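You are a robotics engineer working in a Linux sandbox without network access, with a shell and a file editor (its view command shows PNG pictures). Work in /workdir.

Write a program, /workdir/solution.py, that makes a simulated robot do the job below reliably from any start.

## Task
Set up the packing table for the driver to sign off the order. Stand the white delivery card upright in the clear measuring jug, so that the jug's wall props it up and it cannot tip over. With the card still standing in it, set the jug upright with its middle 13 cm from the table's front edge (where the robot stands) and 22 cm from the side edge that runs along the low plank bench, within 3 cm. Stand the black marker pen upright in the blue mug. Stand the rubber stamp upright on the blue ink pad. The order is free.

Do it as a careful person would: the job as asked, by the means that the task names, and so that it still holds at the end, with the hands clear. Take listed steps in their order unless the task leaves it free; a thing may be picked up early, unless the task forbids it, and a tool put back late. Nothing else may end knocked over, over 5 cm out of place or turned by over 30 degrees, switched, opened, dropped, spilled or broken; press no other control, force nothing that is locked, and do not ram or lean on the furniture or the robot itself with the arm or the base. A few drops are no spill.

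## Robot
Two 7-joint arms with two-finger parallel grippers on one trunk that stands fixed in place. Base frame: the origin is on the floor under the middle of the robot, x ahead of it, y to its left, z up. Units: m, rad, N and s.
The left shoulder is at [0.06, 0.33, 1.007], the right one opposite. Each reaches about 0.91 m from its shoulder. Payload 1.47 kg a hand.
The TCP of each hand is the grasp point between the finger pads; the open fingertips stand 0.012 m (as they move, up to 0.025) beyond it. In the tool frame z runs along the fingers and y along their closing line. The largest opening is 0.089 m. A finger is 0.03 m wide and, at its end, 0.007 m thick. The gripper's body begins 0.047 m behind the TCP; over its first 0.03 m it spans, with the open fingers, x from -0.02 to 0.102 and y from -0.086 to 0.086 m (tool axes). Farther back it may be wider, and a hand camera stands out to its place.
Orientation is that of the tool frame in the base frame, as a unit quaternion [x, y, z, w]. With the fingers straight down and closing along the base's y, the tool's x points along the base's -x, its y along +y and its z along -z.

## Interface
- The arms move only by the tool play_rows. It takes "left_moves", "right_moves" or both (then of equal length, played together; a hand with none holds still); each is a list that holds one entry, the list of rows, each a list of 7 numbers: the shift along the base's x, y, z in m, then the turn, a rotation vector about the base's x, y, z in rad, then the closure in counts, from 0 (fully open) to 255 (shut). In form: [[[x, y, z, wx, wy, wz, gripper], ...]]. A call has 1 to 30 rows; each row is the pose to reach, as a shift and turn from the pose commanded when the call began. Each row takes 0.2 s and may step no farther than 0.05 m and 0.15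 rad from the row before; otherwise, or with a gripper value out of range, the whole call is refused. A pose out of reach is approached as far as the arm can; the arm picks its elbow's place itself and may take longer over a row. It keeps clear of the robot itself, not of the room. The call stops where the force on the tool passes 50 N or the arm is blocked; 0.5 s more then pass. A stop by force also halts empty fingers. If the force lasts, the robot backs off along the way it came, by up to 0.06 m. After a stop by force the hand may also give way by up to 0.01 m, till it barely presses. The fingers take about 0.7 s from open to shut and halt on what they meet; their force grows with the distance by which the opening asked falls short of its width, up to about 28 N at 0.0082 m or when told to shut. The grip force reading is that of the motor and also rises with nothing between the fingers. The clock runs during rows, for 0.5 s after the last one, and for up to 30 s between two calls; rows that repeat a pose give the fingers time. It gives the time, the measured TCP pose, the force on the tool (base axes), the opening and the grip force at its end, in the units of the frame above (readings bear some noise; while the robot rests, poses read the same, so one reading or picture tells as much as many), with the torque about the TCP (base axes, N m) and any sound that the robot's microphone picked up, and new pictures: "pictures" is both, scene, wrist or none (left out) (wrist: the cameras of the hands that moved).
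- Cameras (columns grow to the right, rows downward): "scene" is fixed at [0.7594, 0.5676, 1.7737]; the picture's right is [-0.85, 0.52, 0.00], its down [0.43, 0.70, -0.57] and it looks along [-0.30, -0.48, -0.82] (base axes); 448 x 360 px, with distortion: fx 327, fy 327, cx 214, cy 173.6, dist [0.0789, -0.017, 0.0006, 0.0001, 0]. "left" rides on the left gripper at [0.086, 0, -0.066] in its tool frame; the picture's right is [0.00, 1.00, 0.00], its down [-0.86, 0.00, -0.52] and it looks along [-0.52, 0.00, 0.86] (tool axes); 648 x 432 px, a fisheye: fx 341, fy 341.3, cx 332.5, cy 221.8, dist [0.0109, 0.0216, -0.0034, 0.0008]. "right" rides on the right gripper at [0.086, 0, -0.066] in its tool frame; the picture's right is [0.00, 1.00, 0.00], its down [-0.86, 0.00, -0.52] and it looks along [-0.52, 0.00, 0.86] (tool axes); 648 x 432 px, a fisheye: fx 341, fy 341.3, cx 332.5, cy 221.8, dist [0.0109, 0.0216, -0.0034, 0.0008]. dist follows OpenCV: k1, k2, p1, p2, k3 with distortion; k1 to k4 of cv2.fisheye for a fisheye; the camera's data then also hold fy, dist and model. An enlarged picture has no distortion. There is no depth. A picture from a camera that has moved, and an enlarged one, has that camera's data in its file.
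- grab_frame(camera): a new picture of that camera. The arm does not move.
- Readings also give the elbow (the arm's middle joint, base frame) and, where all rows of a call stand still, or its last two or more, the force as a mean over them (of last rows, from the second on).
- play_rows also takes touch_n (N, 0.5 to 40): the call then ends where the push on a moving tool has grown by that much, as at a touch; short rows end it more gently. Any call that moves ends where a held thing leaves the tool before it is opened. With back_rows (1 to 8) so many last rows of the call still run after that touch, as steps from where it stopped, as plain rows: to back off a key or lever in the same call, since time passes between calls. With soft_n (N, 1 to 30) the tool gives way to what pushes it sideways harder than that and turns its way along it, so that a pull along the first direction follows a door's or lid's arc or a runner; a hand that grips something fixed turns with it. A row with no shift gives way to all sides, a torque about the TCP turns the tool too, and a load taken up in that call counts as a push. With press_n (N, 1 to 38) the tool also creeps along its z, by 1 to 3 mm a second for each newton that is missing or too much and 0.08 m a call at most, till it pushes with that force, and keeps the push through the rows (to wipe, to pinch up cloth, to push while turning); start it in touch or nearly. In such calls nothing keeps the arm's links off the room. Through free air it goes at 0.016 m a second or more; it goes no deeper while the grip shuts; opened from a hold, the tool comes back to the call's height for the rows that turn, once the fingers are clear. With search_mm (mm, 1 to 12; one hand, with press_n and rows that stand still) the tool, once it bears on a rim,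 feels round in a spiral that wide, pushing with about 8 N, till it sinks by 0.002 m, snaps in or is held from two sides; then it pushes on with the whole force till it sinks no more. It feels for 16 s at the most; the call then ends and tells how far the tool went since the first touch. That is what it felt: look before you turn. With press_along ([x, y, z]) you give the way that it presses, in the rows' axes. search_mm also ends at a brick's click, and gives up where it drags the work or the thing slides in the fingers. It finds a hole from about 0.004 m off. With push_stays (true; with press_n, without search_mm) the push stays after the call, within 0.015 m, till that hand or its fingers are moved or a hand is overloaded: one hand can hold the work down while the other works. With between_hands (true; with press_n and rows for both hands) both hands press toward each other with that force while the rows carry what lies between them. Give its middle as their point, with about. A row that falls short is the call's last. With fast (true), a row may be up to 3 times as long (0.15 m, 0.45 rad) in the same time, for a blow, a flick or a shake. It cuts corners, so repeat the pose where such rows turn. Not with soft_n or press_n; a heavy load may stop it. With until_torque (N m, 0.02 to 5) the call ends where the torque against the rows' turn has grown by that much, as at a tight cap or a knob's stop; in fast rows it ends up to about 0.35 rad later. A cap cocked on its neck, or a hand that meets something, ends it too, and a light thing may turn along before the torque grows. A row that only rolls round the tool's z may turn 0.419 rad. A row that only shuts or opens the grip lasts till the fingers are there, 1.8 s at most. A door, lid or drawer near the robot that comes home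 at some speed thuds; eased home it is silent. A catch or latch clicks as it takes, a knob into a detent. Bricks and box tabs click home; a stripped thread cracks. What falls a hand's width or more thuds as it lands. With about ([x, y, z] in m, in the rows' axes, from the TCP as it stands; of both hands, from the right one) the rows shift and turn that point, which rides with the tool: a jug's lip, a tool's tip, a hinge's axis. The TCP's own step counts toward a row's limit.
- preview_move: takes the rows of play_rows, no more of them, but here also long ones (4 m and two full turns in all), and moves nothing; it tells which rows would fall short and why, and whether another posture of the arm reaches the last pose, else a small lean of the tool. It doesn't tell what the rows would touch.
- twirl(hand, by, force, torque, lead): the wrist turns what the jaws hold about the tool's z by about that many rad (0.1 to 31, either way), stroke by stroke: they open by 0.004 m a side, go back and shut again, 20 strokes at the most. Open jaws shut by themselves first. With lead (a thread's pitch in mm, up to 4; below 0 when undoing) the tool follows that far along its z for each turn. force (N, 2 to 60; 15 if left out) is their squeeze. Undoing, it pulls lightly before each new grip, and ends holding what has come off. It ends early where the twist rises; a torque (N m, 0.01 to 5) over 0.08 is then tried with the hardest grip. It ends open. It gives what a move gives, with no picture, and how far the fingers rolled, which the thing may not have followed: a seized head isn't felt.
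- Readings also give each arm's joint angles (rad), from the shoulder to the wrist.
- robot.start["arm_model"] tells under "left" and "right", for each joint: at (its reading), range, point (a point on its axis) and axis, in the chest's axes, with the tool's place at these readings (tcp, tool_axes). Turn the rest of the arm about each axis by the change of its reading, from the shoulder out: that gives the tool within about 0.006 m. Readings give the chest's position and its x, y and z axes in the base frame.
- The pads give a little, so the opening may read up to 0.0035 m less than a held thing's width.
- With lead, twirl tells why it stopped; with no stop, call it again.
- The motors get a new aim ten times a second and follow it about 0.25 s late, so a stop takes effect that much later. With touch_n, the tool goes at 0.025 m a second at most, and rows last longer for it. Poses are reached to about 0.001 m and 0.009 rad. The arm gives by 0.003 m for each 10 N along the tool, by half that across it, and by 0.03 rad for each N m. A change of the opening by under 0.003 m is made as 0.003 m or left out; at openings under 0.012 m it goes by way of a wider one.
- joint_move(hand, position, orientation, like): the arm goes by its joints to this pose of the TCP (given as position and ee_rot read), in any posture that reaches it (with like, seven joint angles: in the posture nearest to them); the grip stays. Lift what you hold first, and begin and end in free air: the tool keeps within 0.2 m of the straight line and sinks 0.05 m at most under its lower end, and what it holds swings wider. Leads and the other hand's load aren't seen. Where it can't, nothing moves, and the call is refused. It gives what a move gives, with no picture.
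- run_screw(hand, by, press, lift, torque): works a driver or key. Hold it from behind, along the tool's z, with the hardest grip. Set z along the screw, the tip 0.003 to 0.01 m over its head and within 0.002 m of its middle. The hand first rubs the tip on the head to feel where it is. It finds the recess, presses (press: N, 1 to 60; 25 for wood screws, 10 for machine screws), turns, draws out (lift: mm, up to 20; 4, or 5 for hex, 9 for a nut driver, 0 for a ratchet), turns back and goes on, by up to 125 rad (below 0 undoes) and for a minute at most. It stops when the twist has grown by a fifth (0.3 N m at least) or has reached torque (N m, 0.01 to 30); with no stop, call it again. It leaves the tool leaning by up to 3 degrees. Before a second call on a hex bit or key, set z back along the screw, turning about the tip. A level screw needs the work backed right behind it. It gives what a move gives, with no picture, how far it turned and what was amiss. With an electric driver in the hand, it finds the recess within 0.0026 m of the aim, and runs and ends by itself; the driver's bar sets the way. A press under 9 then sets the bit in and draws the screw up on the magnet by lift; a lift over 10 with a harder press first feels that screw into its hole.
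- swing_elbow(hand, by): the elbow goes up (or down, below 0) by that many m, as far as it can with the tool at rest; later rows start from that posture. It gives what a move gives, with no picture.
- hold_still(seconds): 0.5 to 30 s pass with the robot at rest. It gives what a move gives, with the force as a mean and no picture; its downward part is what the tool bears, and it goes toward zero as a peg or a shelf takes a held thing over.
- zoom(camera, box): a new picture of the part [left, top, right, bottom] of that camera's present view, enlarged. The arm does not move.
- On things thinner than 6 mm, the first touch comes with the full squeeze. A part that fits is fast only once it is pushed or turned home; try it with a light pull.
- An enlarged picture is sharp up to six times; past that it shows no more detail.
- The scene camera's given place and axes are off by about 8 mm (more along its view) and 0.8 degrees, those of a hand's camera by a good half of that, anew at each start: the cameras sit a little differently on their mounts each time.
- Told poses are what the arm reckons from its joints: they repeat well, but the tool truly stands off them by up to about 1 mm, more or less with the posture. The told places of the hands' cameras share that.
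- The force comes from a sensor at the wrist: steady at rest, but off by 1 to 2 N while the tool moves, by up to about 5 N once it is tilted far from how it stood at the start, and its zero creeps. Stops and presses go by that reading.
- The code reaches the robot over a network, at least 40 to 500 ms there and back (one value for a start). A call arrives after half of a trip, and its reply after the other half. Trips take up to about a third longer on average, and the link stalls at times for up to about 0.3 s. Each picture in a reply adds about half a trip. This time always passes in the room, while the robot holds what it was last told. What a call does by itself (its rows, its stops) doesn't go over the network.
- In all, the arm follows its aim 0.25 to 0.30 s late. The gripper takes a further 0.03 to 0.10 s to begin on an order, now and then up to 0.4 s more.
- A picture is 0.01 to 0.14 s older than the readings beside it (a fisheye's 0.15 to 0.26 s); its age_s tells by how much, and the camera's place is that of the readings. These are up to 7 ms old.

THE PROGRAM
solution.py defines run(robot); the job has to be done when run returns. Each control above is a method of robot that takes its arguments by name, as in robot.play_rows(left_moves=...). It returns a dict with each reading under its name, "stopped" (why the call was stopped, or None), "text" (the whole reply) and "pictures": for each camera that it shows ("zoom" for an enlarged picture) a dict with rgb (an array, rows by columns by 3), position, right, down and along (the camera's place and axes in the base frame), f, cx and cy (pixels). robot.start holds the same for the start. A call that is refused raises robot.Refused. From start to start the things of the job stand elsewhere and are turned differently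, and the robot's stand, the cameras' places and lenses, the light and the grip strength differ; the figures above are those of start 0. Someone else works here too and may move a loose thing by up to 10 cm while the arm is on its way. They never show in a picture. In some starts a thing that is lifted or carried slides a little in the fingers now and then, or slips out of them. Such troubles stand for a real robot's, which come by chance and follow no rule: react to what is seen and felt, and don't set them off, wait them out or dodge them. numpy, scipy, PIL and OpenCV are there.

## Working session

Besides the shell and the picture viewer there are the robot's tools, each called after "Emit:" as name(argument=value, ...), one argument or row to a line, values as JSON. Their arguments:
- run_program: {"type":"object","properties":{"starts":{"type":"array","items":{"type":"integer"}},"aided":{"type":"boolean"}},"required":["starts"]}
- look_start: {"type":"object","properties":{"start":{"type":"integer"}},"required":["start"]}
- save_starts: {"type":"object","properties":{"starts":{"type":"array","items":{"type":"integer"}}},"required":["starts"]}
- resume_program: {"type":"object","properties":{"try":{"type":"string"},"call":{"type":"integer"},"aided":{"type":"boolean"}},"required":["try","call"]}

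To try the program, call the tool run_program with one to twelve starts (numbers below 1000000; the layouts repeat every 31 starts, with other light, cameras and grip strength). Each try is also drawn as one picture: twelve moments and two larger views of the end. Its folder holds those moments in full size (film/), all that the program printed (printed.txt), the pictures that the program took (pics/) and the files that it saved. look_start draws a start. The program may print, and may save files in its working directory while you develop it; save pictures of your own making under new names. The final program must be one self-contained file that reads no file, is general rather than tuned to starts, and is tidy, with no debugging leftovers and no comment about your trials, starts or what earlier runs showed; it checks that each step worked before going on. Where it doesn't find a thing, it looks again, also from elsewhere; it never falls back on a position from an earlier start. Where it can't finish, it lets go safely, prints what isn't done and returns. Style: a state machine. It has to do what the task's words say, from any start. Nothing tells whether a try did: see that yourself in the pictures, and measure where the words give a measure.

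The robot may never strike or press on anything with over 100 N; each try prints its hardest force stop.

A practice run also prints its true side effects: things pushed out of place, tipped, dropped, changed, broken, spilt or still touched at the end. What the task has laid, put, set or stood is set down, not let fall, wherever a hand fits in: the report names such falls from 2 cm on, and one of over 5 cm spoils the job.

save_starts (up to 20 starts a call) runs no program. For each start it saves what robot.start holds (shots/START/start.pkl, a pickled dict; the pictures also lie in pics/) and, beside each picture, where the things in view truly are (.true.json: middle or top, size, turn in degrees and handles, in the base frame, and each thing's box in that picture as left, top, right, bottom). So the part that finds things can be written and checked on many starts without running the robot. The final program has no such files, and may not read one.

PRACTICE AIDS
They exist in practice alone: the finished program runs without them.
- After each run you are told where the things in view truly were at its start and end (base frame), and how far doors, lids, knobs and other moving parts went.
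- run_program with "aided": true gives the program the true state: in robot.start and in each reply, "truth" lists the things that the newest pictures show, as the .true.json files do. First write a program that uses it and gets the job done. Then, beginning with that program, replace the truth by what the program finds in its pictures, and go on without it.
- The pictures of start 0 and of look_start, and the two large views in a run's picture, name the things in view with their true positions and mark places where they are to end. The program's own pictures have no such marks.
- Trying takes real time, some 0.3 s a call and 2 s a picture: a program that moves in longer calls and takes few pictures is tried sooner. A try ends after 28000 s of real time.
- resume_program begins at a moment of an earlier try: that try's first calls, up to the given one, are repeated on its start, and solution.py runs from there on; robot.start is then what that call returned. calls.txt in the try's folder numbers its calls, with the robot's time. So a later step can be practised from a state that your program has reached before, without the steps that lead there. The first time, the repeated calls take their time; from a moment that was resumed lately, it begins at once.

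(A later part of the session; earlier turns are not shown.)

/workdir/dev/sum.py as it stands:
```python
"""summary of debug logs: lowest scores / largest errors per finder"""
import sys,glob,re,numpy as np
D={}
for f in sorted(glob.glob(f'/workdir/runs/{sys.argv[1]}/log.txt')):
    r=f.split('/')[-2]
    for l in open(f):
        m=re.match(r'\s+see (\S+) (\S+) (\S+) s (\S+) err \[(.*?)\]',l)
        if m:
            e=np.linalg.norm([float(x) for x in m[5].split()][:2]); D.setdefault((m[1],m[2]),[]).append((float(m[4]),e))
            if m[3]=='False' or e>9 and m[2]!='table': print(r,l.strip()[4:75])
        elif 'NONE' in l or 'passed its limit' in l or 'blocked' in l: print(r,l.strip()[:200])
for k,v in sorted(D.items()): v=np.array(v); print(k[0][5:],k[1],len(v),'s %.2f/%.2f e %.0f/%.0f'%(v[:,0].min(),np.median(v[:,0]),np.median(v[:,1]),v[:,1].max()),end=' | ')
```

Emit:
run_program(
  starts=[21,22,23,24,25,26,27,28],
  aided=true,
)

```text
start 21: the program ran to its end; ended at 538 s after 185 calls; force stops 0; side effects: none; picture: runs/021_start21/film.png
truly, at the start (base frame, m): delivery card middle [0.581, -0.256, 0.821], turned 159.0 degrees; measuring jug middle [0.629, 0.03, 0.892], turned -90.0 degrees; packing table front top [0.635, 0.15, 0.82], turned -90.0 degrees; marker pen middle [0.523, 0.072, 0.829], turned 89.0 degrees; mug middle [0.688, 0.18, 0.867], turned 0.0 degrees; rubber stamp middle [0.626, 0.447, 0.859], turned -70.0 degrees; ink pad top [0.634, 0.33, 0.834], turned -90.0 degrees
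truly, at the end (base frame, m): delivery card middle [0.645, -0.392, 0.885], turned -49.0 degrees; measuring jug middle [0.631, -0.39, 0.892], turned -88.0 degrees; packing table front top [0.635, 0.15, 0.82], turned -90.0 degrees; marker pen middle [0.682, 0.164, 0.894], turned -47.0 degrees; mug middle [0.688, 0.18, 0.867], turned 0.0 degrees; rubber stamp middle [0.634, 0.33, 0.873], turned -91.0 degrees; ink pad top [0.634, 0.33, 0.834], turned -90.0 degrees
truly, parts that move: green stapler cover turns from 4 (shut) to 125 (open) degrees: 4.5 at the start, 4.5 to 4.5 on the way, 4.5 at the end; green stapler magazine turns from 14 (shut) to 0 (open) degrees: 14 at the start, 14 to 14 on the way, 14 at the end; black stapler magazine turns from 14 (shut) to 0 (open) degrees: 14 at the start, 14 to 14 on the way, 14 at the end; staple drawer slides from 0 (shut) to 300 (open) mm: 0 at the start, 0 to 0 on the way, 0 at the end; black stapler cover turns from 4 (shut) to 125 (open) degrees: 4.5 at the start, 4.5 to 4.5 on the way, 4.5 at the end
SET_JUG: the jug slipped out of the fingers

start 22: the program ran to its end; ended at 433 s after 171 calls; force stops 0; side effects: none; picture: runs/021_start22/film.png
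truly, at the start (base frame, m): delivery card middle [0.659, -0.27, 0.821], turned 62.0 degrees; measuring jug middle [0.698, -0.091, 0.892], turned -90.0 degrees; packing table front top [0.685, 0.1, 0.82], turned -90.0 degrees; marker pen middle [0.574, -0.058, 0.829], turned -88.0 degrees; mug middle [0.706, 0.116, 0.867], turned -6.0 degrees; rubber stamp middle [0.586, 0.14, 0.859], turned -118.0 degrees; ink pad top [0.593, 0.378, 0.834], turned -119.0 degrees
truly, at the end (base frame, m): delivery card middle [0.68, -0.443, 0.884], turned 82.0 degrees; measuring jug middle [0.679, -0.437, 0.892], turned -105.0 degrees; packing table front top [0.685, 0.1, 0.82], turned -90.0 degrees; marker pen middle [0.7, 0.101, 0.894], turned 126.0 degrees; mug middle [0.706, 0.116, 0.867], turned -6.0 degrees; rubber stamp middle [0.592, 0.38, 0.873], turned -119.0 degrees; ink pad top [0.593, 0.378, 0.834], turned -119.0 degrees; ink pad middle [0.625, 0.36, 0.828], turned -119.0 degrees
truly, parts that move: green stapler cover turns from 4 (shut) to 125 (open) degrees: 4.5 at the start, 4.5 to 4.5 on the way, 4.5 at the end; green stapler magazine turns from 14 (shut) to 0 (open) degrees: 14 at the start, 14 to 14 on the way, 14 at the end; black stapler magazine turns from 14 (shut) to 0 (open) degrees: 14 at the start, 14 to 14 on the way, 14 at the end; staple drawer slides from 0 (shut) to 300 (open) mm: 0 at the start, 0 to 0 on the way, 0 at the end; black stapler cover turns from 4 (shut) to 125 (open) degrees: 4.5 at the start, 4.5 to 4.5 on the way, 4.5 at the end; label drawer slides from 0 (shut) to 300 (open) mm: 0 at the start, 0 to 0 on the way, 0 at the end

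start 23: the program ran to its end; ended at 475 s after 169 calls; force stops 0; side effects: none; picture: runs/021_start23/film.png
truly, at the start (base frame, m): delivery card middle [0.609, -0.264, 0.821], turned 27.0 degrees; measuring jug middle [0.628, -0.11, 0.892], turned -90.0 degrees; packing table front top [0.635, 0.1, 0.82], turned -90.0 degrees; marker pen middle [0.574, 0.103, 0.829], turned -108.0 degrees; mug middle [0.699, 0.103, 0.867], turned -81.0 degrees; rubber stamp middle [0.692, 0.231, 0.859], turned 58.0 degrees; ink pad top [0.588, 0.447, 0.834], turned -146.0 degrees
truly, at the end (base frame, m): delivery card middle [0.642, -0.444, 0.885], turned 112.0 degrees; measuring jug middle [0.629, -0.436, 0.892], turned -106.0 degrees; packing table front top [0.635, 0.1, 0.82], turned -90.0 degrees; marker pen middle [0.69, 0.138, 0.893], turned 111.0 degrees; mug middle [0.699, 0.103, 0.867], turned -81.0 degrees; rubber stamp middle [0.586, 0.449, 0.873], turned 31.0 degrees; ink pad top [0.588, 0.447, 0.834], turned -146.0 degrees; ink pad middle [0.608, 0.417, 0.828], turned -146.0 degrees
truly, parts that move: green stapler cover turns from 4 (shut) to 125 (open) degrees: 4.5 at the start, 4.5 to 4.5 on the way, 4.5 at the end; green stapler magazine turns from 14 (shut) to 0 (open) degrees: 14 at the start, 14 to 14 on the way, 14 at the end; black stapler magazine turns from 14 (shut) to 0 (open) degrees: 14 at the start, 14 to 14 on the way, 14 at the end; staple drawer slides from 0 (shut) to 300 (open) mm: 0 at the start, 0 to 0 on the way, 0 at the end; black stapler cover turns from 4 (shut) to 125 (open) degrees: 4.5 at the start, 4.5 to 4.5 on the way, 4.5 at the end; label drawer slides from 0 (shut) to 300 (open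) mm: 0 at the start, 0 to 0 on the way, 0 at the end

start 24: the program ran to its end; ended at 442 s after 178 calls; force stops 0; side effects: none; picture: runs/021_start24/film.png
truly, at the start (base frame, m): delivery card middle [0.632, -0.188, 0.821], turned -56.0 degrees; measuring jug middle [0.684, 0.021, 0.892], turned -90.0 degrees; packing table front top [0.685, 0.15, 0.82], turned -90.0 degrees; marker pen middle [0.6, 0.1, 0.829], turned -90.0 degrees; mug middle [0.63, 0.276, 0.867], turned -125.0 degrees; rubber stamp middle [0.745, 0.277, 0.859], turned -74.0 degrees; ink pad top [0.645, 0.551, 0.834], turned 171.0 degrees
truly, at the end (base frame, m): delivery card middle [0.688, -0.401, 0.886], turned 104.0 degrees; measuring jug middle [0.678, -0.391, 0.892], turned -105.0 degrees; packing table front top [0.685, 0.15, 0.82], turned -90.0 degrees; marker pen middle [0.658, 0.282, 0.894], turned -16.0 degrees; mug middle [0.63, 0.276, 0.867], turned -125.0 degrees; rubber stamp middle [0.644, 0.554, 0.873], turned -10.0 degrees; ink pad top [0.645, 0.551, 0.834], turned 171.0 degrees
truly, parts that move: green stapler cover turns from 4 (shut) to 125 (open) degrees: 4.5 at the start, 4.5 to 4.5 on the way, 4.5 at the end; green stapler magazine turns from 14 (shut) to 0 (open) degrees: 14 at the start, 14 to 14 on the way, 14 at the end; black stapler magazine turns from 14 (shut) to 0 (open) degrees: 14 at the start, 14 to 14 on the way, 14 at the end; staple drawer slides from 0 (shut) to 300 (open) mm: 0 at the start, 0 to 0 on the way, 0 at the end; black stapler cover turns from 4 (shut) to 125 (open) degrees: 4.5 at the start, 4.5 to 4.5 on the way, 4.5 at the end; label drawer slides from 0 (shut) to 300 (open) mm: 0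 at the start, 0 to 0 on the way, 0 at the end
  c /= stddev[:, None]
  c /= stddev[None, :]
SLIDE_CARD: the card is no longer where it was

start 25: the program ran to its end; ended at 437 s after 172 calls; force stops 0; side effects: none; picture: runs/021_start25/film.png
truly, at the start (base frame, m): delivery card middle [0.661, -0.174, 0.821], turned -59.0 degrees; measuring jug middle [0.686, 0.021, 0.892], turned -90.0 degrees; packing table front top [0.685, 0.15, 0.82], turned -90.0 degrees; marker pen middle [0.576, -0.007, 0.829], turned 85.0 degrees; mug middle [0.738, 0.18, 0.867], turned 0.0 degrees; rubber stamp middle [0.599, 0.433, 0.859], turned -115.0 degrees; ink pad top [0.584, 0.299, 0.834], turned -74.0 degrees
truly, at the end (base frame, m): delivery card middle [0.687, -0.396, 0.885], turned 105.0 degrees; measuring jug middle [0.677, -0.388, 0.892], turned -106.0 degrees; packing table front top [0.685, 0.15, 0.82], turned -90.0 degrees; marker pen middle [0.724, 0.159, 0.894], turned -78.0 degrees; mug middle [0.738, 0.18, 0.867], turned 0.0 degrees; rubber stamp middle [0.583, 0.299, 0.873], turned -76.0 degrees; ink pad top [0.584, 0.299, 0.834], turned -74.0 degrees; ink pad middle [0.619, 0.309, 0.828], turned -74.0 degrees
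truly, parts that move: green stapler cover turns from 4 (shut) to 125 (open) degrees: 4.5 at the start, 4.5 to 4.5 on the way, 4.5 at the end; green stapler magazine turns from 14 (shut) to 0 (open) degrees: 14 at the start, 14 to 14 on the way, 14 at the end; black stapler magazine turns from 14 (shut) to 0 (open) degrees: 14 at the start, 14 to 14 on the way, 14 at the end; staple drawer slides from 0 (shut) to 300 (open) mm: 0 at the start, 0 to 0 on the way, 0 at the end; black stapler cover turns from 4 (shut) to 125 (open) degrees: 4.5 at the start, 4.5 to 4.5 on the way, 4.5 at the end; label drawer slides from 0 (shut) to 300 (open) mm: 0 at the start, 0 to 0 on the way, 0 at the end

start 26: the program ran to its end; ended at 448 s after 177 calls; force stops 0; side effects: none; picture: runs/021_start26/film.png
truly, at the start (base frame, m): delivery card middle [0.63, -0.309, 0.821], turned -157.0 degrees; measuring jug middle [0.661, -0.044, 0.892], turned -90.0 degrees; packing table front top [0.635, 0.15, 0.82], turned -90.0 degrees; marker pen middle [0.561, 0.058, 0.829], turned -96.0 degrees; mug middle [0.662, 0.174, 0.867], turned 33.0 degrees; rubber stamp middle [0.524, 0.225, 0.859], turned 179.0 degrees; ink pad top [0.691, 0.488, 0.834], turned 106.0 degrees
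truly, at the end (base frame, m): delivery card middle [0.64, -0.393, 0.885], turned -65.0 degrees; measuring jug middle [0.629, -0.386, 0.892], turned -90.0 degrees; packing table front top [0.635, 0.15, 0.82], turned -90.0 degrees; marker pen middle [0.657, 0.146, 0.894], turned -55.0 degrees; mug middle [0.662, 0.174, 0.867], turned 33.0 degrees; rubber stamp middle [0.694, 0.49, 0.873], turned 106.0 degrees; ink pad top [0.691, 0.488, 0.834], turned 106.0 degrees
truly, parts that move: green stapler cover turns from 4 (shut) to 125 (open) degrees: 4.5 at the start, 4.5 to 4.5 on the way, 4.5 at the end; green stapler magazine turns from 14 (shut) to 0 (open) degrees: 14 at the start, 14 to 14 on the way, 14 at the end; black stapler magazine turns from 14 (shut) to 0 (open) degrees: 14 at the start, 14 to 14 on the way, 14 at the end; staple drawer slides from 0 (shut) to 300 (open) mm: 0 at the start, 0 to 0 on the way, 0 at the end; black stapler cover turns from 4 (shut) to 125 (open) degrees: 4.5 at the start, 4.5 to 4.5 on the way, 4.5 at the end
SLIDE_CARD: the card is no longer where it was

start 27: the program ran to its end; ended at 434 s after 170 calls; force stops 0; side effects: none; picture: runs/021_start27/film.png
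truly, at the start (base frame, m): delivery card middle [0.635, -0.217, 0.821], turned -148.0 degrees; measuring jug middle [0.684, 0.049, 0.892], turned -90.0 degrees; packing table front top [0.685, 0.2, 0.82], turned -90.0 degrees; marker pen middle [0.565, 0.061, 0.829], turned 95.0 degrees; mug middle [0.718, 0.218, 0.867], turned -9.0 degrees; rubber stamp middle [0.687, 0.33, 0.859], turned -170.0 degrees; ink pad top [0.638, 0.493, 0.834], turned 43.0 degrees
truly, at the end (base frame, m): delivery card middle [0.689, -0.351, 0.886], turned -75.0 degrees; measuring jug middle [0.678, -0.34, 0.892], turned -106.0 degrees; packing table front top [0.685, 0.2, 0.82], turned -90.0 degrees; marker pen middle [0.71, 0.203, 0.894], turned -53.0 degrees; mug middle [0.718, 0.218, 0.867], turned -9.0 degrees; rubber stamp middle [0.637, 0.494, 0.873], turned -138.0 degrees; ink pad top [0.638, 0.493, 0.834], turned 43.0 degrees; ink pad middle [0.613, 0.52, 0.828], turned 43.0 degrees
truly, parts that move: green stapler cover turns from 4 (shut) to 125 (open) degrees: 4.5 at the start, 4.5 to 4.5 on the way, 4.5 at the end; green stapler magazine turns from 14 (shut) to 0 (open) degrees: 14 at the start, 14 to 14 on the way, 14 at the end; black stapler magazine turns from 14 (shut) to 0 (open) degrees: 14 at the start, 14 to 14 on the way, 14 at the end; staple drawer slides from 0 (shut) to 300 (open) mm: 0 at the start, 0 to 0 on the way, 0 at the end; black stapler cover turns from 4 (shut) to 125 (open) degrees: 4.5 at the start, 4.5 to 4.5 on the way, 4.5 at the end; label drawer slides from 0 (shut) to 300 (open) mm: 0 at the start, 0 to 0 on the way, 0 at the end

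start 28: the program ran to its end; ended at 483 s after 176 calls; force stops 0; side effects: none; picture: runs/021_start28/film.png
truly, at the start (base frame, m): delivery card middle [0.533, -0.269, 0.821], turned 23.0 degrees; measuring jug middle [0.596, -0.049, 0.892], turned -90.0 degrees; packing table front top [0.585, 0.1, 0.82], turned -90.0 degrees; marker pen middle [0.481, 0.08, 0.829], turned -119.0 degrees; mug middle [0.636, 0.128, 0.867], turned -173.0 degrees; rubber stamp middle [0.479, 0.238, 0.859], turned 128.0 degrees; ink pad top [0.614, 0.323, 0.834], turned -58.0 degrees
truly, at the end (base frame, m): delivery card middle [0.586, -0.431, 0.878], turned 138.0 degrees; measuring jug middle [0.581, -0.441, 0.892], turned -90.0 degrees; packing table front top [0.585, 0.1, 0.82], turned -90.0 degrees; marker pen middle [0.662, 0.111, 0.894], turned -63.0 degrees; mug middle [0.636, 0.128, 0.867], turned -173.0 degrees; rubber stamp middle [0.614, 0.327, 0.873], turned 121.0 degrees; ink pad top [0.614, 0.323, 0.834], turned -58.0 degrees
truly, parts that move: green stapler cover turns from 4 (shut) to 125 (open) degrees: 4.5 at the start, 4.5 to 4.5 on the way, 4.5 at the end; green stapler magazine turns from 14 (shut) to 0 (open) degrees: 14 at the start, 14 to 14 on the way, 14 at the end; black stapler magazine turns from 14 (shut) to 0 (open) degrees: 14 at the start, 14 to 14 on the way, 14 at the end; staple drawer slides from 0 (shut) to 300 (open) mm: 0 at the start, 0 to 0 on the way, 0 at the end; black stapler cover turns from 4 (shut) to 125 (open) degrees: 4.5 at the start, 4.5 to 4.5 on the way, 4.5 at the end; label drawer slides from 0 (shut) to 300 (open) mm: 0 at the start, 0 to 0 on the way, 0 at the end
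SLIDE_CARD: the card is no longer where it was
```

```bash
cd /workdir && ls runs | tail -15 && wc -l src/*.py && python3 dev/sum.py '021*' 2>&1 | head -100
```

```text
019_start17
019_start18
019_start19
019_start20
020_start17
020_start2
020_start20
021_start21
021_start22
021_start23
021_start24
021_start25
021_start26
021_start27
021_start28
  148 src/a_base.py
  247 src/b_vision.py
  132 src/c_arm.py
  781 src/d_job.py
  121 src/motion0.py
  154 src/proto.py
   70 src/protohead.py
   33 src/test1.py
   93 src/z_debug.py
 1779 total
021_start21 find mug True s 0.73 err [-2 -9  0] yaw -23 up 1.00 0s
021_start21 find mug True s 0.78 err [-2 -9  0] yaw -23 up 1.00 0s
021_start22 find mug True s 0.71 err [-2 11  1] yaw 40 up 1.00 0s
021_start24 find_near card False s 0.08 err [-4 56  0] yaw -0 up 1.00 0s
021_start25 find mug True s 0.77 err [-2 -9  0] yaw -22 up 1.00 0s
021_start25 find mug True s 0.79 err [-2 -9  0] yaw -22 up 1.00 0s
021_start26 find_near card False s 0.25 err [ 7 46  0] yaw 1 up 1.00 0s
021_start26 find mug True s 0.66 err [  3 -15   0] yaw -43 up 1.00 0s
021_start26 find mug True s 0.71 err [ 3 -9  0] yaw -26 up 1.00 0s
021_start26 find jug False s 0.22 err [-66  54   0] yaw 90 up 1.00 0s
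021_start27 find mug True s 0.68 err [-14  19   0] yaw 86 up 1.00 0s
021_start28 find_near card False s 0.18 err [-73  39   0] yaw -3 up 1.00 0s
021_start28 find mug True s 0.69 err [ 28 -15   1] yaw 116 up 1.00 0s
021_start28 find mug True s 0.71 err [34 12  1] yaw -152 up 1.00 0s
 card 34 s 0.98/1.00 e 1/3 |  jug 67 s 0.22/0.81 e 1/85 |  mug 48 s 0.64/0.77 e 2/36 |  pad 32 s 0.82/0.99 e 1/4 |  pen 16 s 0.66/0.84 e 2/4 |  stamp 32 s 0.63/0.77 e 2/4 | inside card 16 s 0.43/0.57 e 2/3 | inside pen 16 s 0.44/0.66 e 1/2 | load card 16 s 0.56/0.71 e 1/2 | load jug 9 s 0.56/0.75 e 1/4 | load pen 16 s 0.72/0.83 e 1/3 | load stamp 8 s 0.70/0.76 e 4/5 | near card 18 s 0.08/0.94 e 2/83 | near jug 9 s 0.76/0.80 e 1/2 | near pad 8 s 0.67/0.82 e 2/3 | near pen 8 s 0.40/0.74 e 3/6 | near stamp 8 s 0.65/0.71 e 2/3 | table table 32 s 0.55/0.74 e 6/29 | 
```

```bash
cd /workdir && cat src/a_base.py src/b_vision.py
```

```text
"""Sets up the packing table: card into the jug, jug to its place, stamp onto the ink pad, pen into the mug.

A state machine (Job) drives two arms (Arm). It keeps a model of the table and of the things on it (Room), which it
fills and checks by fitting each thing's outline to the pictures of the hand cameras (View, fit). Poses are 4 x 4
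matrices in the base frame; lengths are in metres and angles in radians.
"""
from enum import Enum, auto
from itertools import combinations, product

import cv2
import numpy as np
from numpy import pi, radians
from numpy.linalg import inv, norm
from scipy.optimize import least_squares
from scipy.spatial.transform import Rotation

# The table's frame has its origin on top, at the corner by the bench (to the robot's right): x runs back from the
# front edge and y along it.
TABLE_HEIGHT = 0.82                  # nominal; measured with the cameras and by touch
JUG_PLACE = np.array([0.13, 0.22])
WORK_AREA = (0.0, 0.15), (0.32, 1.3)   # where loose things are searched for
STOCK_LINE, STOCK_HEIGHT = 0.26, 0.05  # behind this line lie staplers and bagged buns

# A thing's frame lies in the middle of the card and of the pen (x to its cap), on the ink (y to the lid), and under
# the middle of the stamp, the jug and the mug (x to the handle).
CARD_LENGTH, CARD_WIDTH, CARD_THICKNESS = 0.127, 0.076, 0.002
JUG_HEIGHT, JUG_RIM, JUG_BASE, JUG_FLOOR = 0.145, 0.0585, 0.049, 0.005
JUG_HANDLE = np.array([0.093, 0.0, 0.125])
PEN_LENGTH, PEN_RADIUS, PEN_BARREL = 0.135, 0.009, (-0.059, 0.02)
MUG_HEIGHT, MUG_RADIUS, MUG_FLOOR = 0.095, 0.039, 0.008
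STAMP_BLOCK, KNOB_HEIGHT, KNOB_RADIUS = (0.062, 0.032, 0.022), 0.062, 0.016
PAD_LENGTH, PAD_WIDTH, PAD_HEIGHT, PAD_LID = 0.1, 0.062, 0.014, 0.072

OPEN = 0.089
CAMERA_PLACE, CAMERA_PITCH = np.array([0.086, 0.0, -0.066]), radians(31.2)
UP = np.array([0.0, 0.0, 1.0])


class Setback(Exception):
    """A step did not go as planned."""


# ---------------------------------------------------------------------------------------------------- geometry

def unit(v):
    v = np.asarray(v, float)
    return v / np.maximum(norm(v, axis=-1, keepdims=True), 1e-9)


def heading(angle):
    return np.stack([np.cos(angle), np.sin(angle), 0.0 * angle], -1)


def bearing(v):
    return np.arctan2(v[1], v[0])


def wrap(angle, period=2 * pi):
    return (angle + period / 2) % period - period / 2


def turn(vector):
    return Rotation.from_rotvec(vector).as_matrix()


def turn_between(a, b):
    return Rotation.from_matrix(b[:3, :3] @ a[:3, :3].T).as_rotvec()


def pose(place=(0, 0, 0), axes=np.eye(3)):
    result = np.eye(4)
    result[:3, :3], result[:3, 3] = axes, place
    return result


def planar(x, y, angle):
    """Poses shifted in the x-y plane and turned about z; takes numbers or arrays."""
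    x, y, angle = np.broadcast_arrays(x, y, angle)
    result = np.tile(np.eye(4), x.shape + (1, 1))
    result[..., :3, 0], result[..., :3, 1] = heading(angle), heading(angle + pi / 2)
    result[..., 0, 3], result[..., 1, 3] = x, y
    return result


def shifted(a, shift):
    return pose(a[:3, 3] + shift, a[:3, :3])


def backed(a, distance):
    """A tool pose drawn back along its fingers."""
    return shifted(a, -distance * a[:3, 2])


def blend(a, b, share):
    return pose(a[:3, 3] + share * (b[:3, 3] - a[:3, 3]), turn(share * turn_between(a, b)) @ a[:3, :3])


def line(a, b, count):
    return [blend(a, b, share) for share in np.linspace(0, 1, count)]


def apart(a, b):
    return norm(a[:3, 3] - b[:3, 3]), norm(turn_between(a, b))


def placed(poses, points):
    """Points given in the frame of one pose or of many, in the frame that the poses are given in."""
    origin = poses[:3, 3] if poses.ndim == 2 else poses[..., None, :3, 3]
    return np.asarray(points, poses.dtype) @ np.swapaxes(poses[..., :3, :3], -1, -2) + origin


def aim(azimuth, tilt=0.0, roll=0.0):
    """Tool axes with the fingers tilted from straight down toward the azimuth; unrolled, the camera is on top."""
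    return turn(UP * azimuth) @ turn([0, -tilt, 0]) @ np.diag([1.0, -1.0, -1.0]) @ turn(UP * roll)


def lattice(low, high, step=0.02):
    """Points that fill a box, its corners included."""
    ticks = [np.linspace(a, b, int(np.ceil((b - a) / step - 1e-6)) + 1) for a, b in zip(low, high)]
    return np.stack(np.meshgrid(*ticks), -1).reshape(-1, len(ticks))


def ring(radius, height, count=16):
    return radius * heading(np.arange(count) * 2 * pi / count) + height * UP


def tip_length(opening):
    """How far the fingertips stand beyond the TCP; the fingers swing on a parallel linkage."""
    return np.sqrt(0.055 ** 2 - (opening / 2 - 0.009) ** 2) - 0.030


def finger_points(opening):
    """The blade and the linkage of the finger on the tool's +y side."""
    y, z = opening / 2, tip_length(opening)
    blade = lattice([-0.015, y, z - 0.036], [0.015, y + 0.009, z])
    linkage = np.vstack([lattice([-0.017, y + 0.022, z - 0.042], [0.017, y + 0.022, z - 0.042]),
                         lattice([-0.02, y + 0.04, z - 0.085], [0.02, y + 0.04, z - 0.058])])
    return blade, linkage


def hand_points(opening):
    """The hand in the tool frame: its two blades, and all the rest of it with camera and wrist."""
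    blade, linkage = finger_points(opening)
    rest = [linkage, linkage * [1, -1, 1], lattice([-0.02, -0.04, -0.047], [0.02, 0.04, -0.047]),
            lattice([-0.04, -0.055, -0.27], [0.04, 0.055, -0.09], 0.045),
            lattice([0.055, -0.025, -0.1], [0.103, 0.025, -0.047], 0.027)]
    return np.vstack([blade, blade * [1, -1, 1]]), np.vstack(rest)



# ---------------------------------------------------------------------------------------------------- pictures

def pixels(lens, seen):
    """Where points given in a camera's frame fall in its picture."""
    x, y, z = seen[..., 0], seen[..., 1], seen[..., 2]
    if lens.get("model") == "fisheye":
        radius = np.hypot(x, y) + 1e-9
        angle = np.arctan2(radius, z)
        square, (k1, k2, k3, k4) = angle * angle, map(float, lens["dist"])
        scale = angle * (1 + square * (k1 + square * (k2 + square * (k3 + square * k4)))) / radius
    else:
        scale = 1 / np.maximum(z, 1e-3)
    return np.stack([lens["cx"] + lens["f"] * x * scale, lens["cy"] + lens.get("fy", lens["f"]) * y * scale], -1)


class View:
    """A hand camera's picture without distortion, as a pyramid of four layers: the logarithms of red, green and
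    blue, and a weight that is zero wherever the picture ends or a hand hides the scene."""

    def __init__(self, picture, arm):
        self.arm = arm
        self.told = pose(picture["position"], np.column_stack([picture[key] for key in ("right", "down", "along")]))
        self.lens = {key: float(picture[key]) for key in ("f", "cx", "cy")}
        colour = np.log(picture["rgb"].astype(np.float32) + 10)
        weight = np.ones(colour.shape[:2], np.float32)
        if picture.get("model") == "fisheye":
            self.lens.update(cx=480.0, cy=300.0)
            x, y = np.meshgrid(np.arange(-480, 480), np.arange(-300, 300))
            source = pixels(picture, np.dstack([x, y, np.full(x.shape, picture["f"])])).astype(np.float32)
            colour = cv2.remap(colour, source, None, cv2.INTER_LINEAR, borderMode=cv2.BORDER_REPLICATE)
            weight = cv2.remap(weight, source, None, cv2.INTER_NEAREST)
        for hand in (arm, arm.other):
            blade, linkage = finger_points(hand.width)
            knuckle = np.vstack([linkage, blade[blade[:, 2] == blade[:, 2].min()], [0, 0, -0.07]])
            parts = [part * [1, side, 1] for part in (blade, knuckle) for side in (1, -1)]
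            for part in parts + ([] if hand is arm else [lattice([-0.04, -0.055, -0.2], [0.04, 0.055, -0.07])]):
                seen = placed(inv(self.pose) @ hand.pose, part)
                if seen[:, 2].min() > 0.01:
                    hull = cv2.convexHull(pixels(self.lens, seen).astype(np.int32))
                    cv2.fillConvexPoly(weight, hull, 0)
                    cv2.polylines(weight, [hull], True, 0, 14)
        self.levels = [np.dstack([cv2.GaussianBlur(colour, (0, 0), 0.7), weight])]
        for _ in range(5):
            self.levels.append(cv2.pyrDown(self.levels[-1]))

    @property
    def pose(self):
        return self.told @ self.arm.mount

    def sample(self, seen, level=0):
        """The layers at rows of points given in the camera's frame."""
        spots = (pixels(self.lens, seen) / 2 ** level).astype(np.float32)
        return cv2.remap(self.levels[level], spots, None, cv2.INTER_LINEAR)


def calibrate(views, table):
    """Corrects the mounts of the cameras so that the table's grain falls on the same places in all the views."""
    step = 0.00125
    x, y = np.meshgrid(np.arange(0.0, 0.32, step), np.arange(0.0, 1.3, step))
    top = placed(table, np.dstack([x, y, 0 * x]))
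    grains, masks = [], []
    for view in views:
        layers = view.sample(placed(inv(view.pose), top))
        grey = layers[..., :3].mean(-1)
        grain = cv2.GaussianBlur(grey, (0, 0), 1) - cv2.GaussianBlur(grey, (0, 0), 6)
        grain /= np.sqrt(cv2.GaussianBlur(grain * grain, (0, 0), 8)) + 0.01
        grains.append(np.clip(128 + 45 * grain, 0, 255).astype(np.uint8))
        masks.append(cv2.erode((layers[..., 3] > 0.99).astype(np.uint8), np.ones((31, 31))))
    matches = []
    for a, b in combinations(range(len(views)), 2):
        here = cv2.goodFeaturesToTrack(grains[a], 150, 0.05, 12, mask=masks[a] & masks[b], blockSize=15)
        if here is None:
            continue
        there = cv2.calcOpticalFlowPyrLK(grains[a], grains[b], here, None, winSize=(25, 25), maxLevel=2)[0]
        alike = [np.corrcoef(cv2.getRectSubPix(grains[a], (25, 25), p).ravel(),
                             cv2.getRectSubPix(grains[b], (25, 25), q).ravel())[0, 1] > 0.75
                 for p, q in zip(here[:, 0].tolist(), there[:, 0].tolist())]
        matches.append([(views[i], placed(inv(views[i].pose) @ table, np.pad(spots[alike, 0] * step, ((0, 0), (0, 1)))))
                        for i, spots in ((a, here), (b, there))])
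    arms = list(dict.fromkeys(view.arm for view in views))

    def on_top(view, rays):
        eye = inv(table) @ view.pose
        rays = rays @ eye[:3, :3].T
        return eye[:2, 3] - rays[:, :2] / rays[:, 2:] * eye[2, 3]

    def misfits(numbers):
        for arm, (shift, twist) in zip(arms, numbers.reshape(-1, 2, 3)):
            arm.mount = pose(0.004 * shift, turn(0.007 * twist))
        return np.concatenate([0.7 * numbers] + [(on_top(*a) - on_top(*b)).ravel() / 0.0007 for a, b in matches])

    numbers = least_squares(misfits, np.zeros(6 * len(arms)), loss="soft_l1").x
    misfits(least_squares(misfits, numbers, loss="cauchy").x)


# ---------------------------------------------------------------------------------------------------- outlines

EDGE = np.dtype([("point", "f4", 3), ("along", "f4", 3), ("outward", "f4", 3), ("face", "f4", 3), ("radius", "f4"),
                 ("corner", "f4"), ("tint", "f4", 3), ("profile", "f4", 3)])
STEP, STRIPE = (1, 0, -1), (-0.5, 1, -0.5)      # weights of the colours just inside an edge, on it and just outside
# How a colour differs from what lies around it, as weights of the logarithms of red, green and blue.
PALE, WHITE, BLACK, BLUE = (0, 0, 3), (1, 1, 1), (-4, 0, 0), (-2, 0, 3)
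WOOD, GLASS, HAZE, TABLE = (0, 6, -1), (-9, 0, 17), (-10, 0, 14), (8, -4, -2)


def edge(start, end, tint, count, outward=None, face=(0, 0, 0), radius=0.0, corner=0.0, profile=STEP):
    """Samples of a straight edge, with the thing to its left as seen from above unless outward says otherwise.

    With a radius it is one side of a cylinder or ball round that line. An edge on a face shows only while the face
    is turned to the camera, and that of a box (corner 0.7) only while it is part of the silhouette.
    """
    span = np.subtract(end, start)
    outward = unit(np.cross(span, UP) * (not radius) if outward is None else outward)
    return np.array([(start + span * (i + 0.5) / count, unit(span), outward, unit(face), radius, corner, tint, profile)
                     for i in range(count)], EDGE)


def path(corners, tint, count=1, **options):
    return np.concatenate([edge(a, b, tint, count, **options) for a, b in zip(corners, corners[1:])])


def rectangle(centre, length, width, tint, count):
    corners = np.array([[1, 1, 0], [-1, 1, 0], [-1, -1, 0], [1, -1, 0], [1, 1, 0]]) * [length / 2, width / 2, 0]
    return path(corners + centre, tint, count)


def circle(radius, height, tint, count):
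    corners = ring(radius / np.cos(pi / count), height, count)
    return path([*corners, corners[0]], tint)


def band(x, radius, tint, outward):
    """A change of colour round a cylinder that lies along the x axis."""
    corners = ring(radius, x, 14)[:, ::-1]
    return np.concatenate([edge(a, b, tint, 1, (outward, 0, 0), (a + b) * [0, 1, 1])
                           for a, b in zip(corners, np.roll(corners, 1, 0))])


def rod(start, end, radius, tint, count):
    return np.concatenate([edge(a, b, tint, count, radius=radius) for a, b in ((start, end), (end, start))])


def ball(centre, radius, tint):
    return np.concatenate([rod(centre - 1e-4 * way, centre + 1e-4 * way, radius, tint, 1)
                           for way in np.vstack([ring(1, 0, 8)[:4], ring(1, 1, 4)])])


def box(low, high, tint, counts):
    edges = []
    for axis, signs in product(range(3), product([1, -1], repeat=2)):
        outward = np.insert(signs, axis, 0)
        start, end = np.where(outward > 0, high, low), np.where(outward < 0, low, high)
        edges.append(edge(start, end, tint, counts[axis], outward, corner=0.707))
    return np.concatenate(edges)


def jug_outline():
    angles = np.linspace(0, 2 * pi, 57)
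    radii = np.interp(np.abs(angles - pi), radians([0, 7, 19, 32]), [0.0715, 0.07, 0.062, JUG_RIM])
    handle = np.array([[0.063, -0.011, 0.136], [0.097, -0.011, 0.13], [0.097, 0.011, 0.13], [0.063, 0.011, 0.136]])
    rim = radii[:, None] * heading(angles) + JUG_HEIGHT * UP
    return [path(rim, GLASS, profile=STRIPE), path(rim[::2] * [1.02, 1.02, 1], HAZE),
            circle(JUG_BASE - 0.002, JUG_FLOOR, HAZE, 24), path(handle, HAZE, 4)]


def pen_outline():
    barrel, cap, tip = np.outer([*PEN_BARREL, PEN_LENGTH / 2], [1, 0, 0])
    return [rod(barrel, cap, PEN_RADIUS - 0.0005, PALE, 7), rod(cap, tip, PEN_RADIUS, BLACK, 7),
            band(cap[0], PEN_RADIUS, WHITE, 1), band(barrel[0], PEN_RADIUS, WHITE, -1)]


def mug_outline():
    handle = np.array([[0.05, 0, 0.078], [0.07, 0, 0.066], [0.07, 0, 0.045]])
    return [circle(MUG_RADIUS - 0.0003, MUG_HEIGHT, WHITE, 24), rod(0.015 * UP, 0.085 * UP, MUG_RADIUS, BLUE, 3),
            rod(*handle[:2], 0.0065, BLUE, 4), rod(*handle[1:], 0.0065, BLUE, 2)]


OUTLINES = {name: np.concatenate(parts) for name, parts in {
    "table": [edge((0, 1.2, 0), (0.003, 0.07, 0), TABLE, 50), edge((0.006, 0.06, 0), (0.03, 0.04, 0), TABLE, 5),
              edge((0.04, 0.037, 0), (0.25, 0.002, 0), TABLE, 30)],
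    "card": [rectangle(0, CARD_LENGTH, CARD_WIDTH, PALE, 8)],
    "jug": jug_outline(),
    "pen": pen_outline(),
    "mug": mug_outline(),
    "stamp": [box((-0.03, -0.0145, 0.005), (0.03, 0.0145, 0.0165), WOOD, (6, 4, 2)),
              ball(KNOB_HEIGHT * UP, KNOB_RADIUS - 0.001, WOOD)],
    "pad": [rectangle(0, PAD_LENGTH, PAD_WIDTH, BLUE, 7), rectangle((0, PAD_LID, -0.007), 0.11, PAD_LID, HAZE, 3)],
}.items()}
FINEST_REACH = 0.0012
STRAY_COST = 12     # loss of agreement for each metre between a fit and the pose that was expected


def agreement(edges, views, poses, reach):
    """How well an outline at each of the poses agrees with the pictures, from -1 to 1. The colours are compared at
    the distance reach to either side of each edge."""
    total, shown, wanted = np.zeros((3, len(poses)))
    for view in views:
        local = (inv(view.pose) @ poses).astype(np.float32)
        centres = placed(local, [edges["point"].mean(0)])[:, 0]
        chosen = np.flatnonzero(centres[:, 2] > 0.5 * norm(centres, axis=1))
        for batch in (chosen[i:i + 500] for i in range(0, len(chosen), 500)):
            axes, points = local[batch, :3, :3], placed(local[batch], edges["point"])
            rays = points @ axes
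            sideways = np.cross(rays, edges["along"])
            sideways /= np.sqrt(np.einsum("pek,pek->pe", sideways, sideways))[..., None] + 1e-9
            facing = np.einsum("pek,ek->pe", sideways, edges["outward"])
            showing = (np.abs(facing) >= edges["corner"]) & (np.einsum("pek,ek->pe", rays, edges["face"]) <= 0)
            sideways = np.where(facing[..., None] < 0, -sideways, sideways) @ axes.swapaxes(1, 2)
            pixel = float(np.median(points[..., ::5, 2].clip(0.03))) / view.lens["f"]
            level, span = int(np.clip(np.log2(reach / pixel / 1.5), 0, 5)), max(float(reach), 2.2 * pixel)
            layers = np.array([view.sample(points + sideways * (edges["radius"][:, None] + side * span), level)
                               for side in (-1, 0, 1)])
            contrast = np.einsum("spek,sek->pe", layers[..., :3], edges["profile"].T[..., None] * edges["tint"])
            weight = layers[..., 3].min(0) * showing
            total[batch] += (weight * np.tanh(contrast)).sum(1)
            shown[batch] += weight.sum(1)
            wanted[batch] = showing.sum(1)
    return total / np.maximum(shown, 0.6 * wanted + 1e-6)


def fit(name, views, guesses, reach, planes=(np.eye(3),), expected=None):
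    """The pose that agrees best with the pictures, and its agreement.

    One guess has to be right to within the reach; the guesses may come in rows of which only the best one counts.
    They are shifted and turned in the x-y plane of each of the given sets of axes, in ever smaller steps. Where a
    pose is expected, straying from it costs a little.
    """
    edges = OUTLINES[name]
    middle = edges["point"].mean(0)
    extent = norm(edges["point"] - middle, axis=1).mean()
    moves = np.array(list(product([0, -1, 1], repeat=3))).T

    def best(options, reach, count):
        scores = agreement(edges, views, options.reshape(-1, 4, 4), reach).reshape(options.shape[:2])
        if expected is not None:
            scores -= STRAY_COST * norm(placed(options - expected, edges["point"][::6]), axis=-1).mean(-1)
        rows = np.argsort(-scores.max(1))[:count]
        return options[rows, scores.argmax(1)[rows]]

    poses = best(np.reshape(guesses, (len(guesses), -1, 4, 4)), reach, 40)
    for step, plane in product(reach * 0.7 * 0.75 ** np.arange(np.log(0.0002 / reach) / np.log(0.75)), planes):
        frames = np.array([pose(place, plane) for place in placed(poses, [middle])[:, 0]])[:, None]
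        options = frames @ planar(*moves * [[step], [step], [step / extent]]) @ inv(frames) @ poses[:, None]
        poses = best(options, max(1.5 * step, FINEST_REACH), 1 + int(0.75 * len(poses)))
    return poses[0], agreement(edges, views, poses[:1], FINEST_REACH)[0]
```

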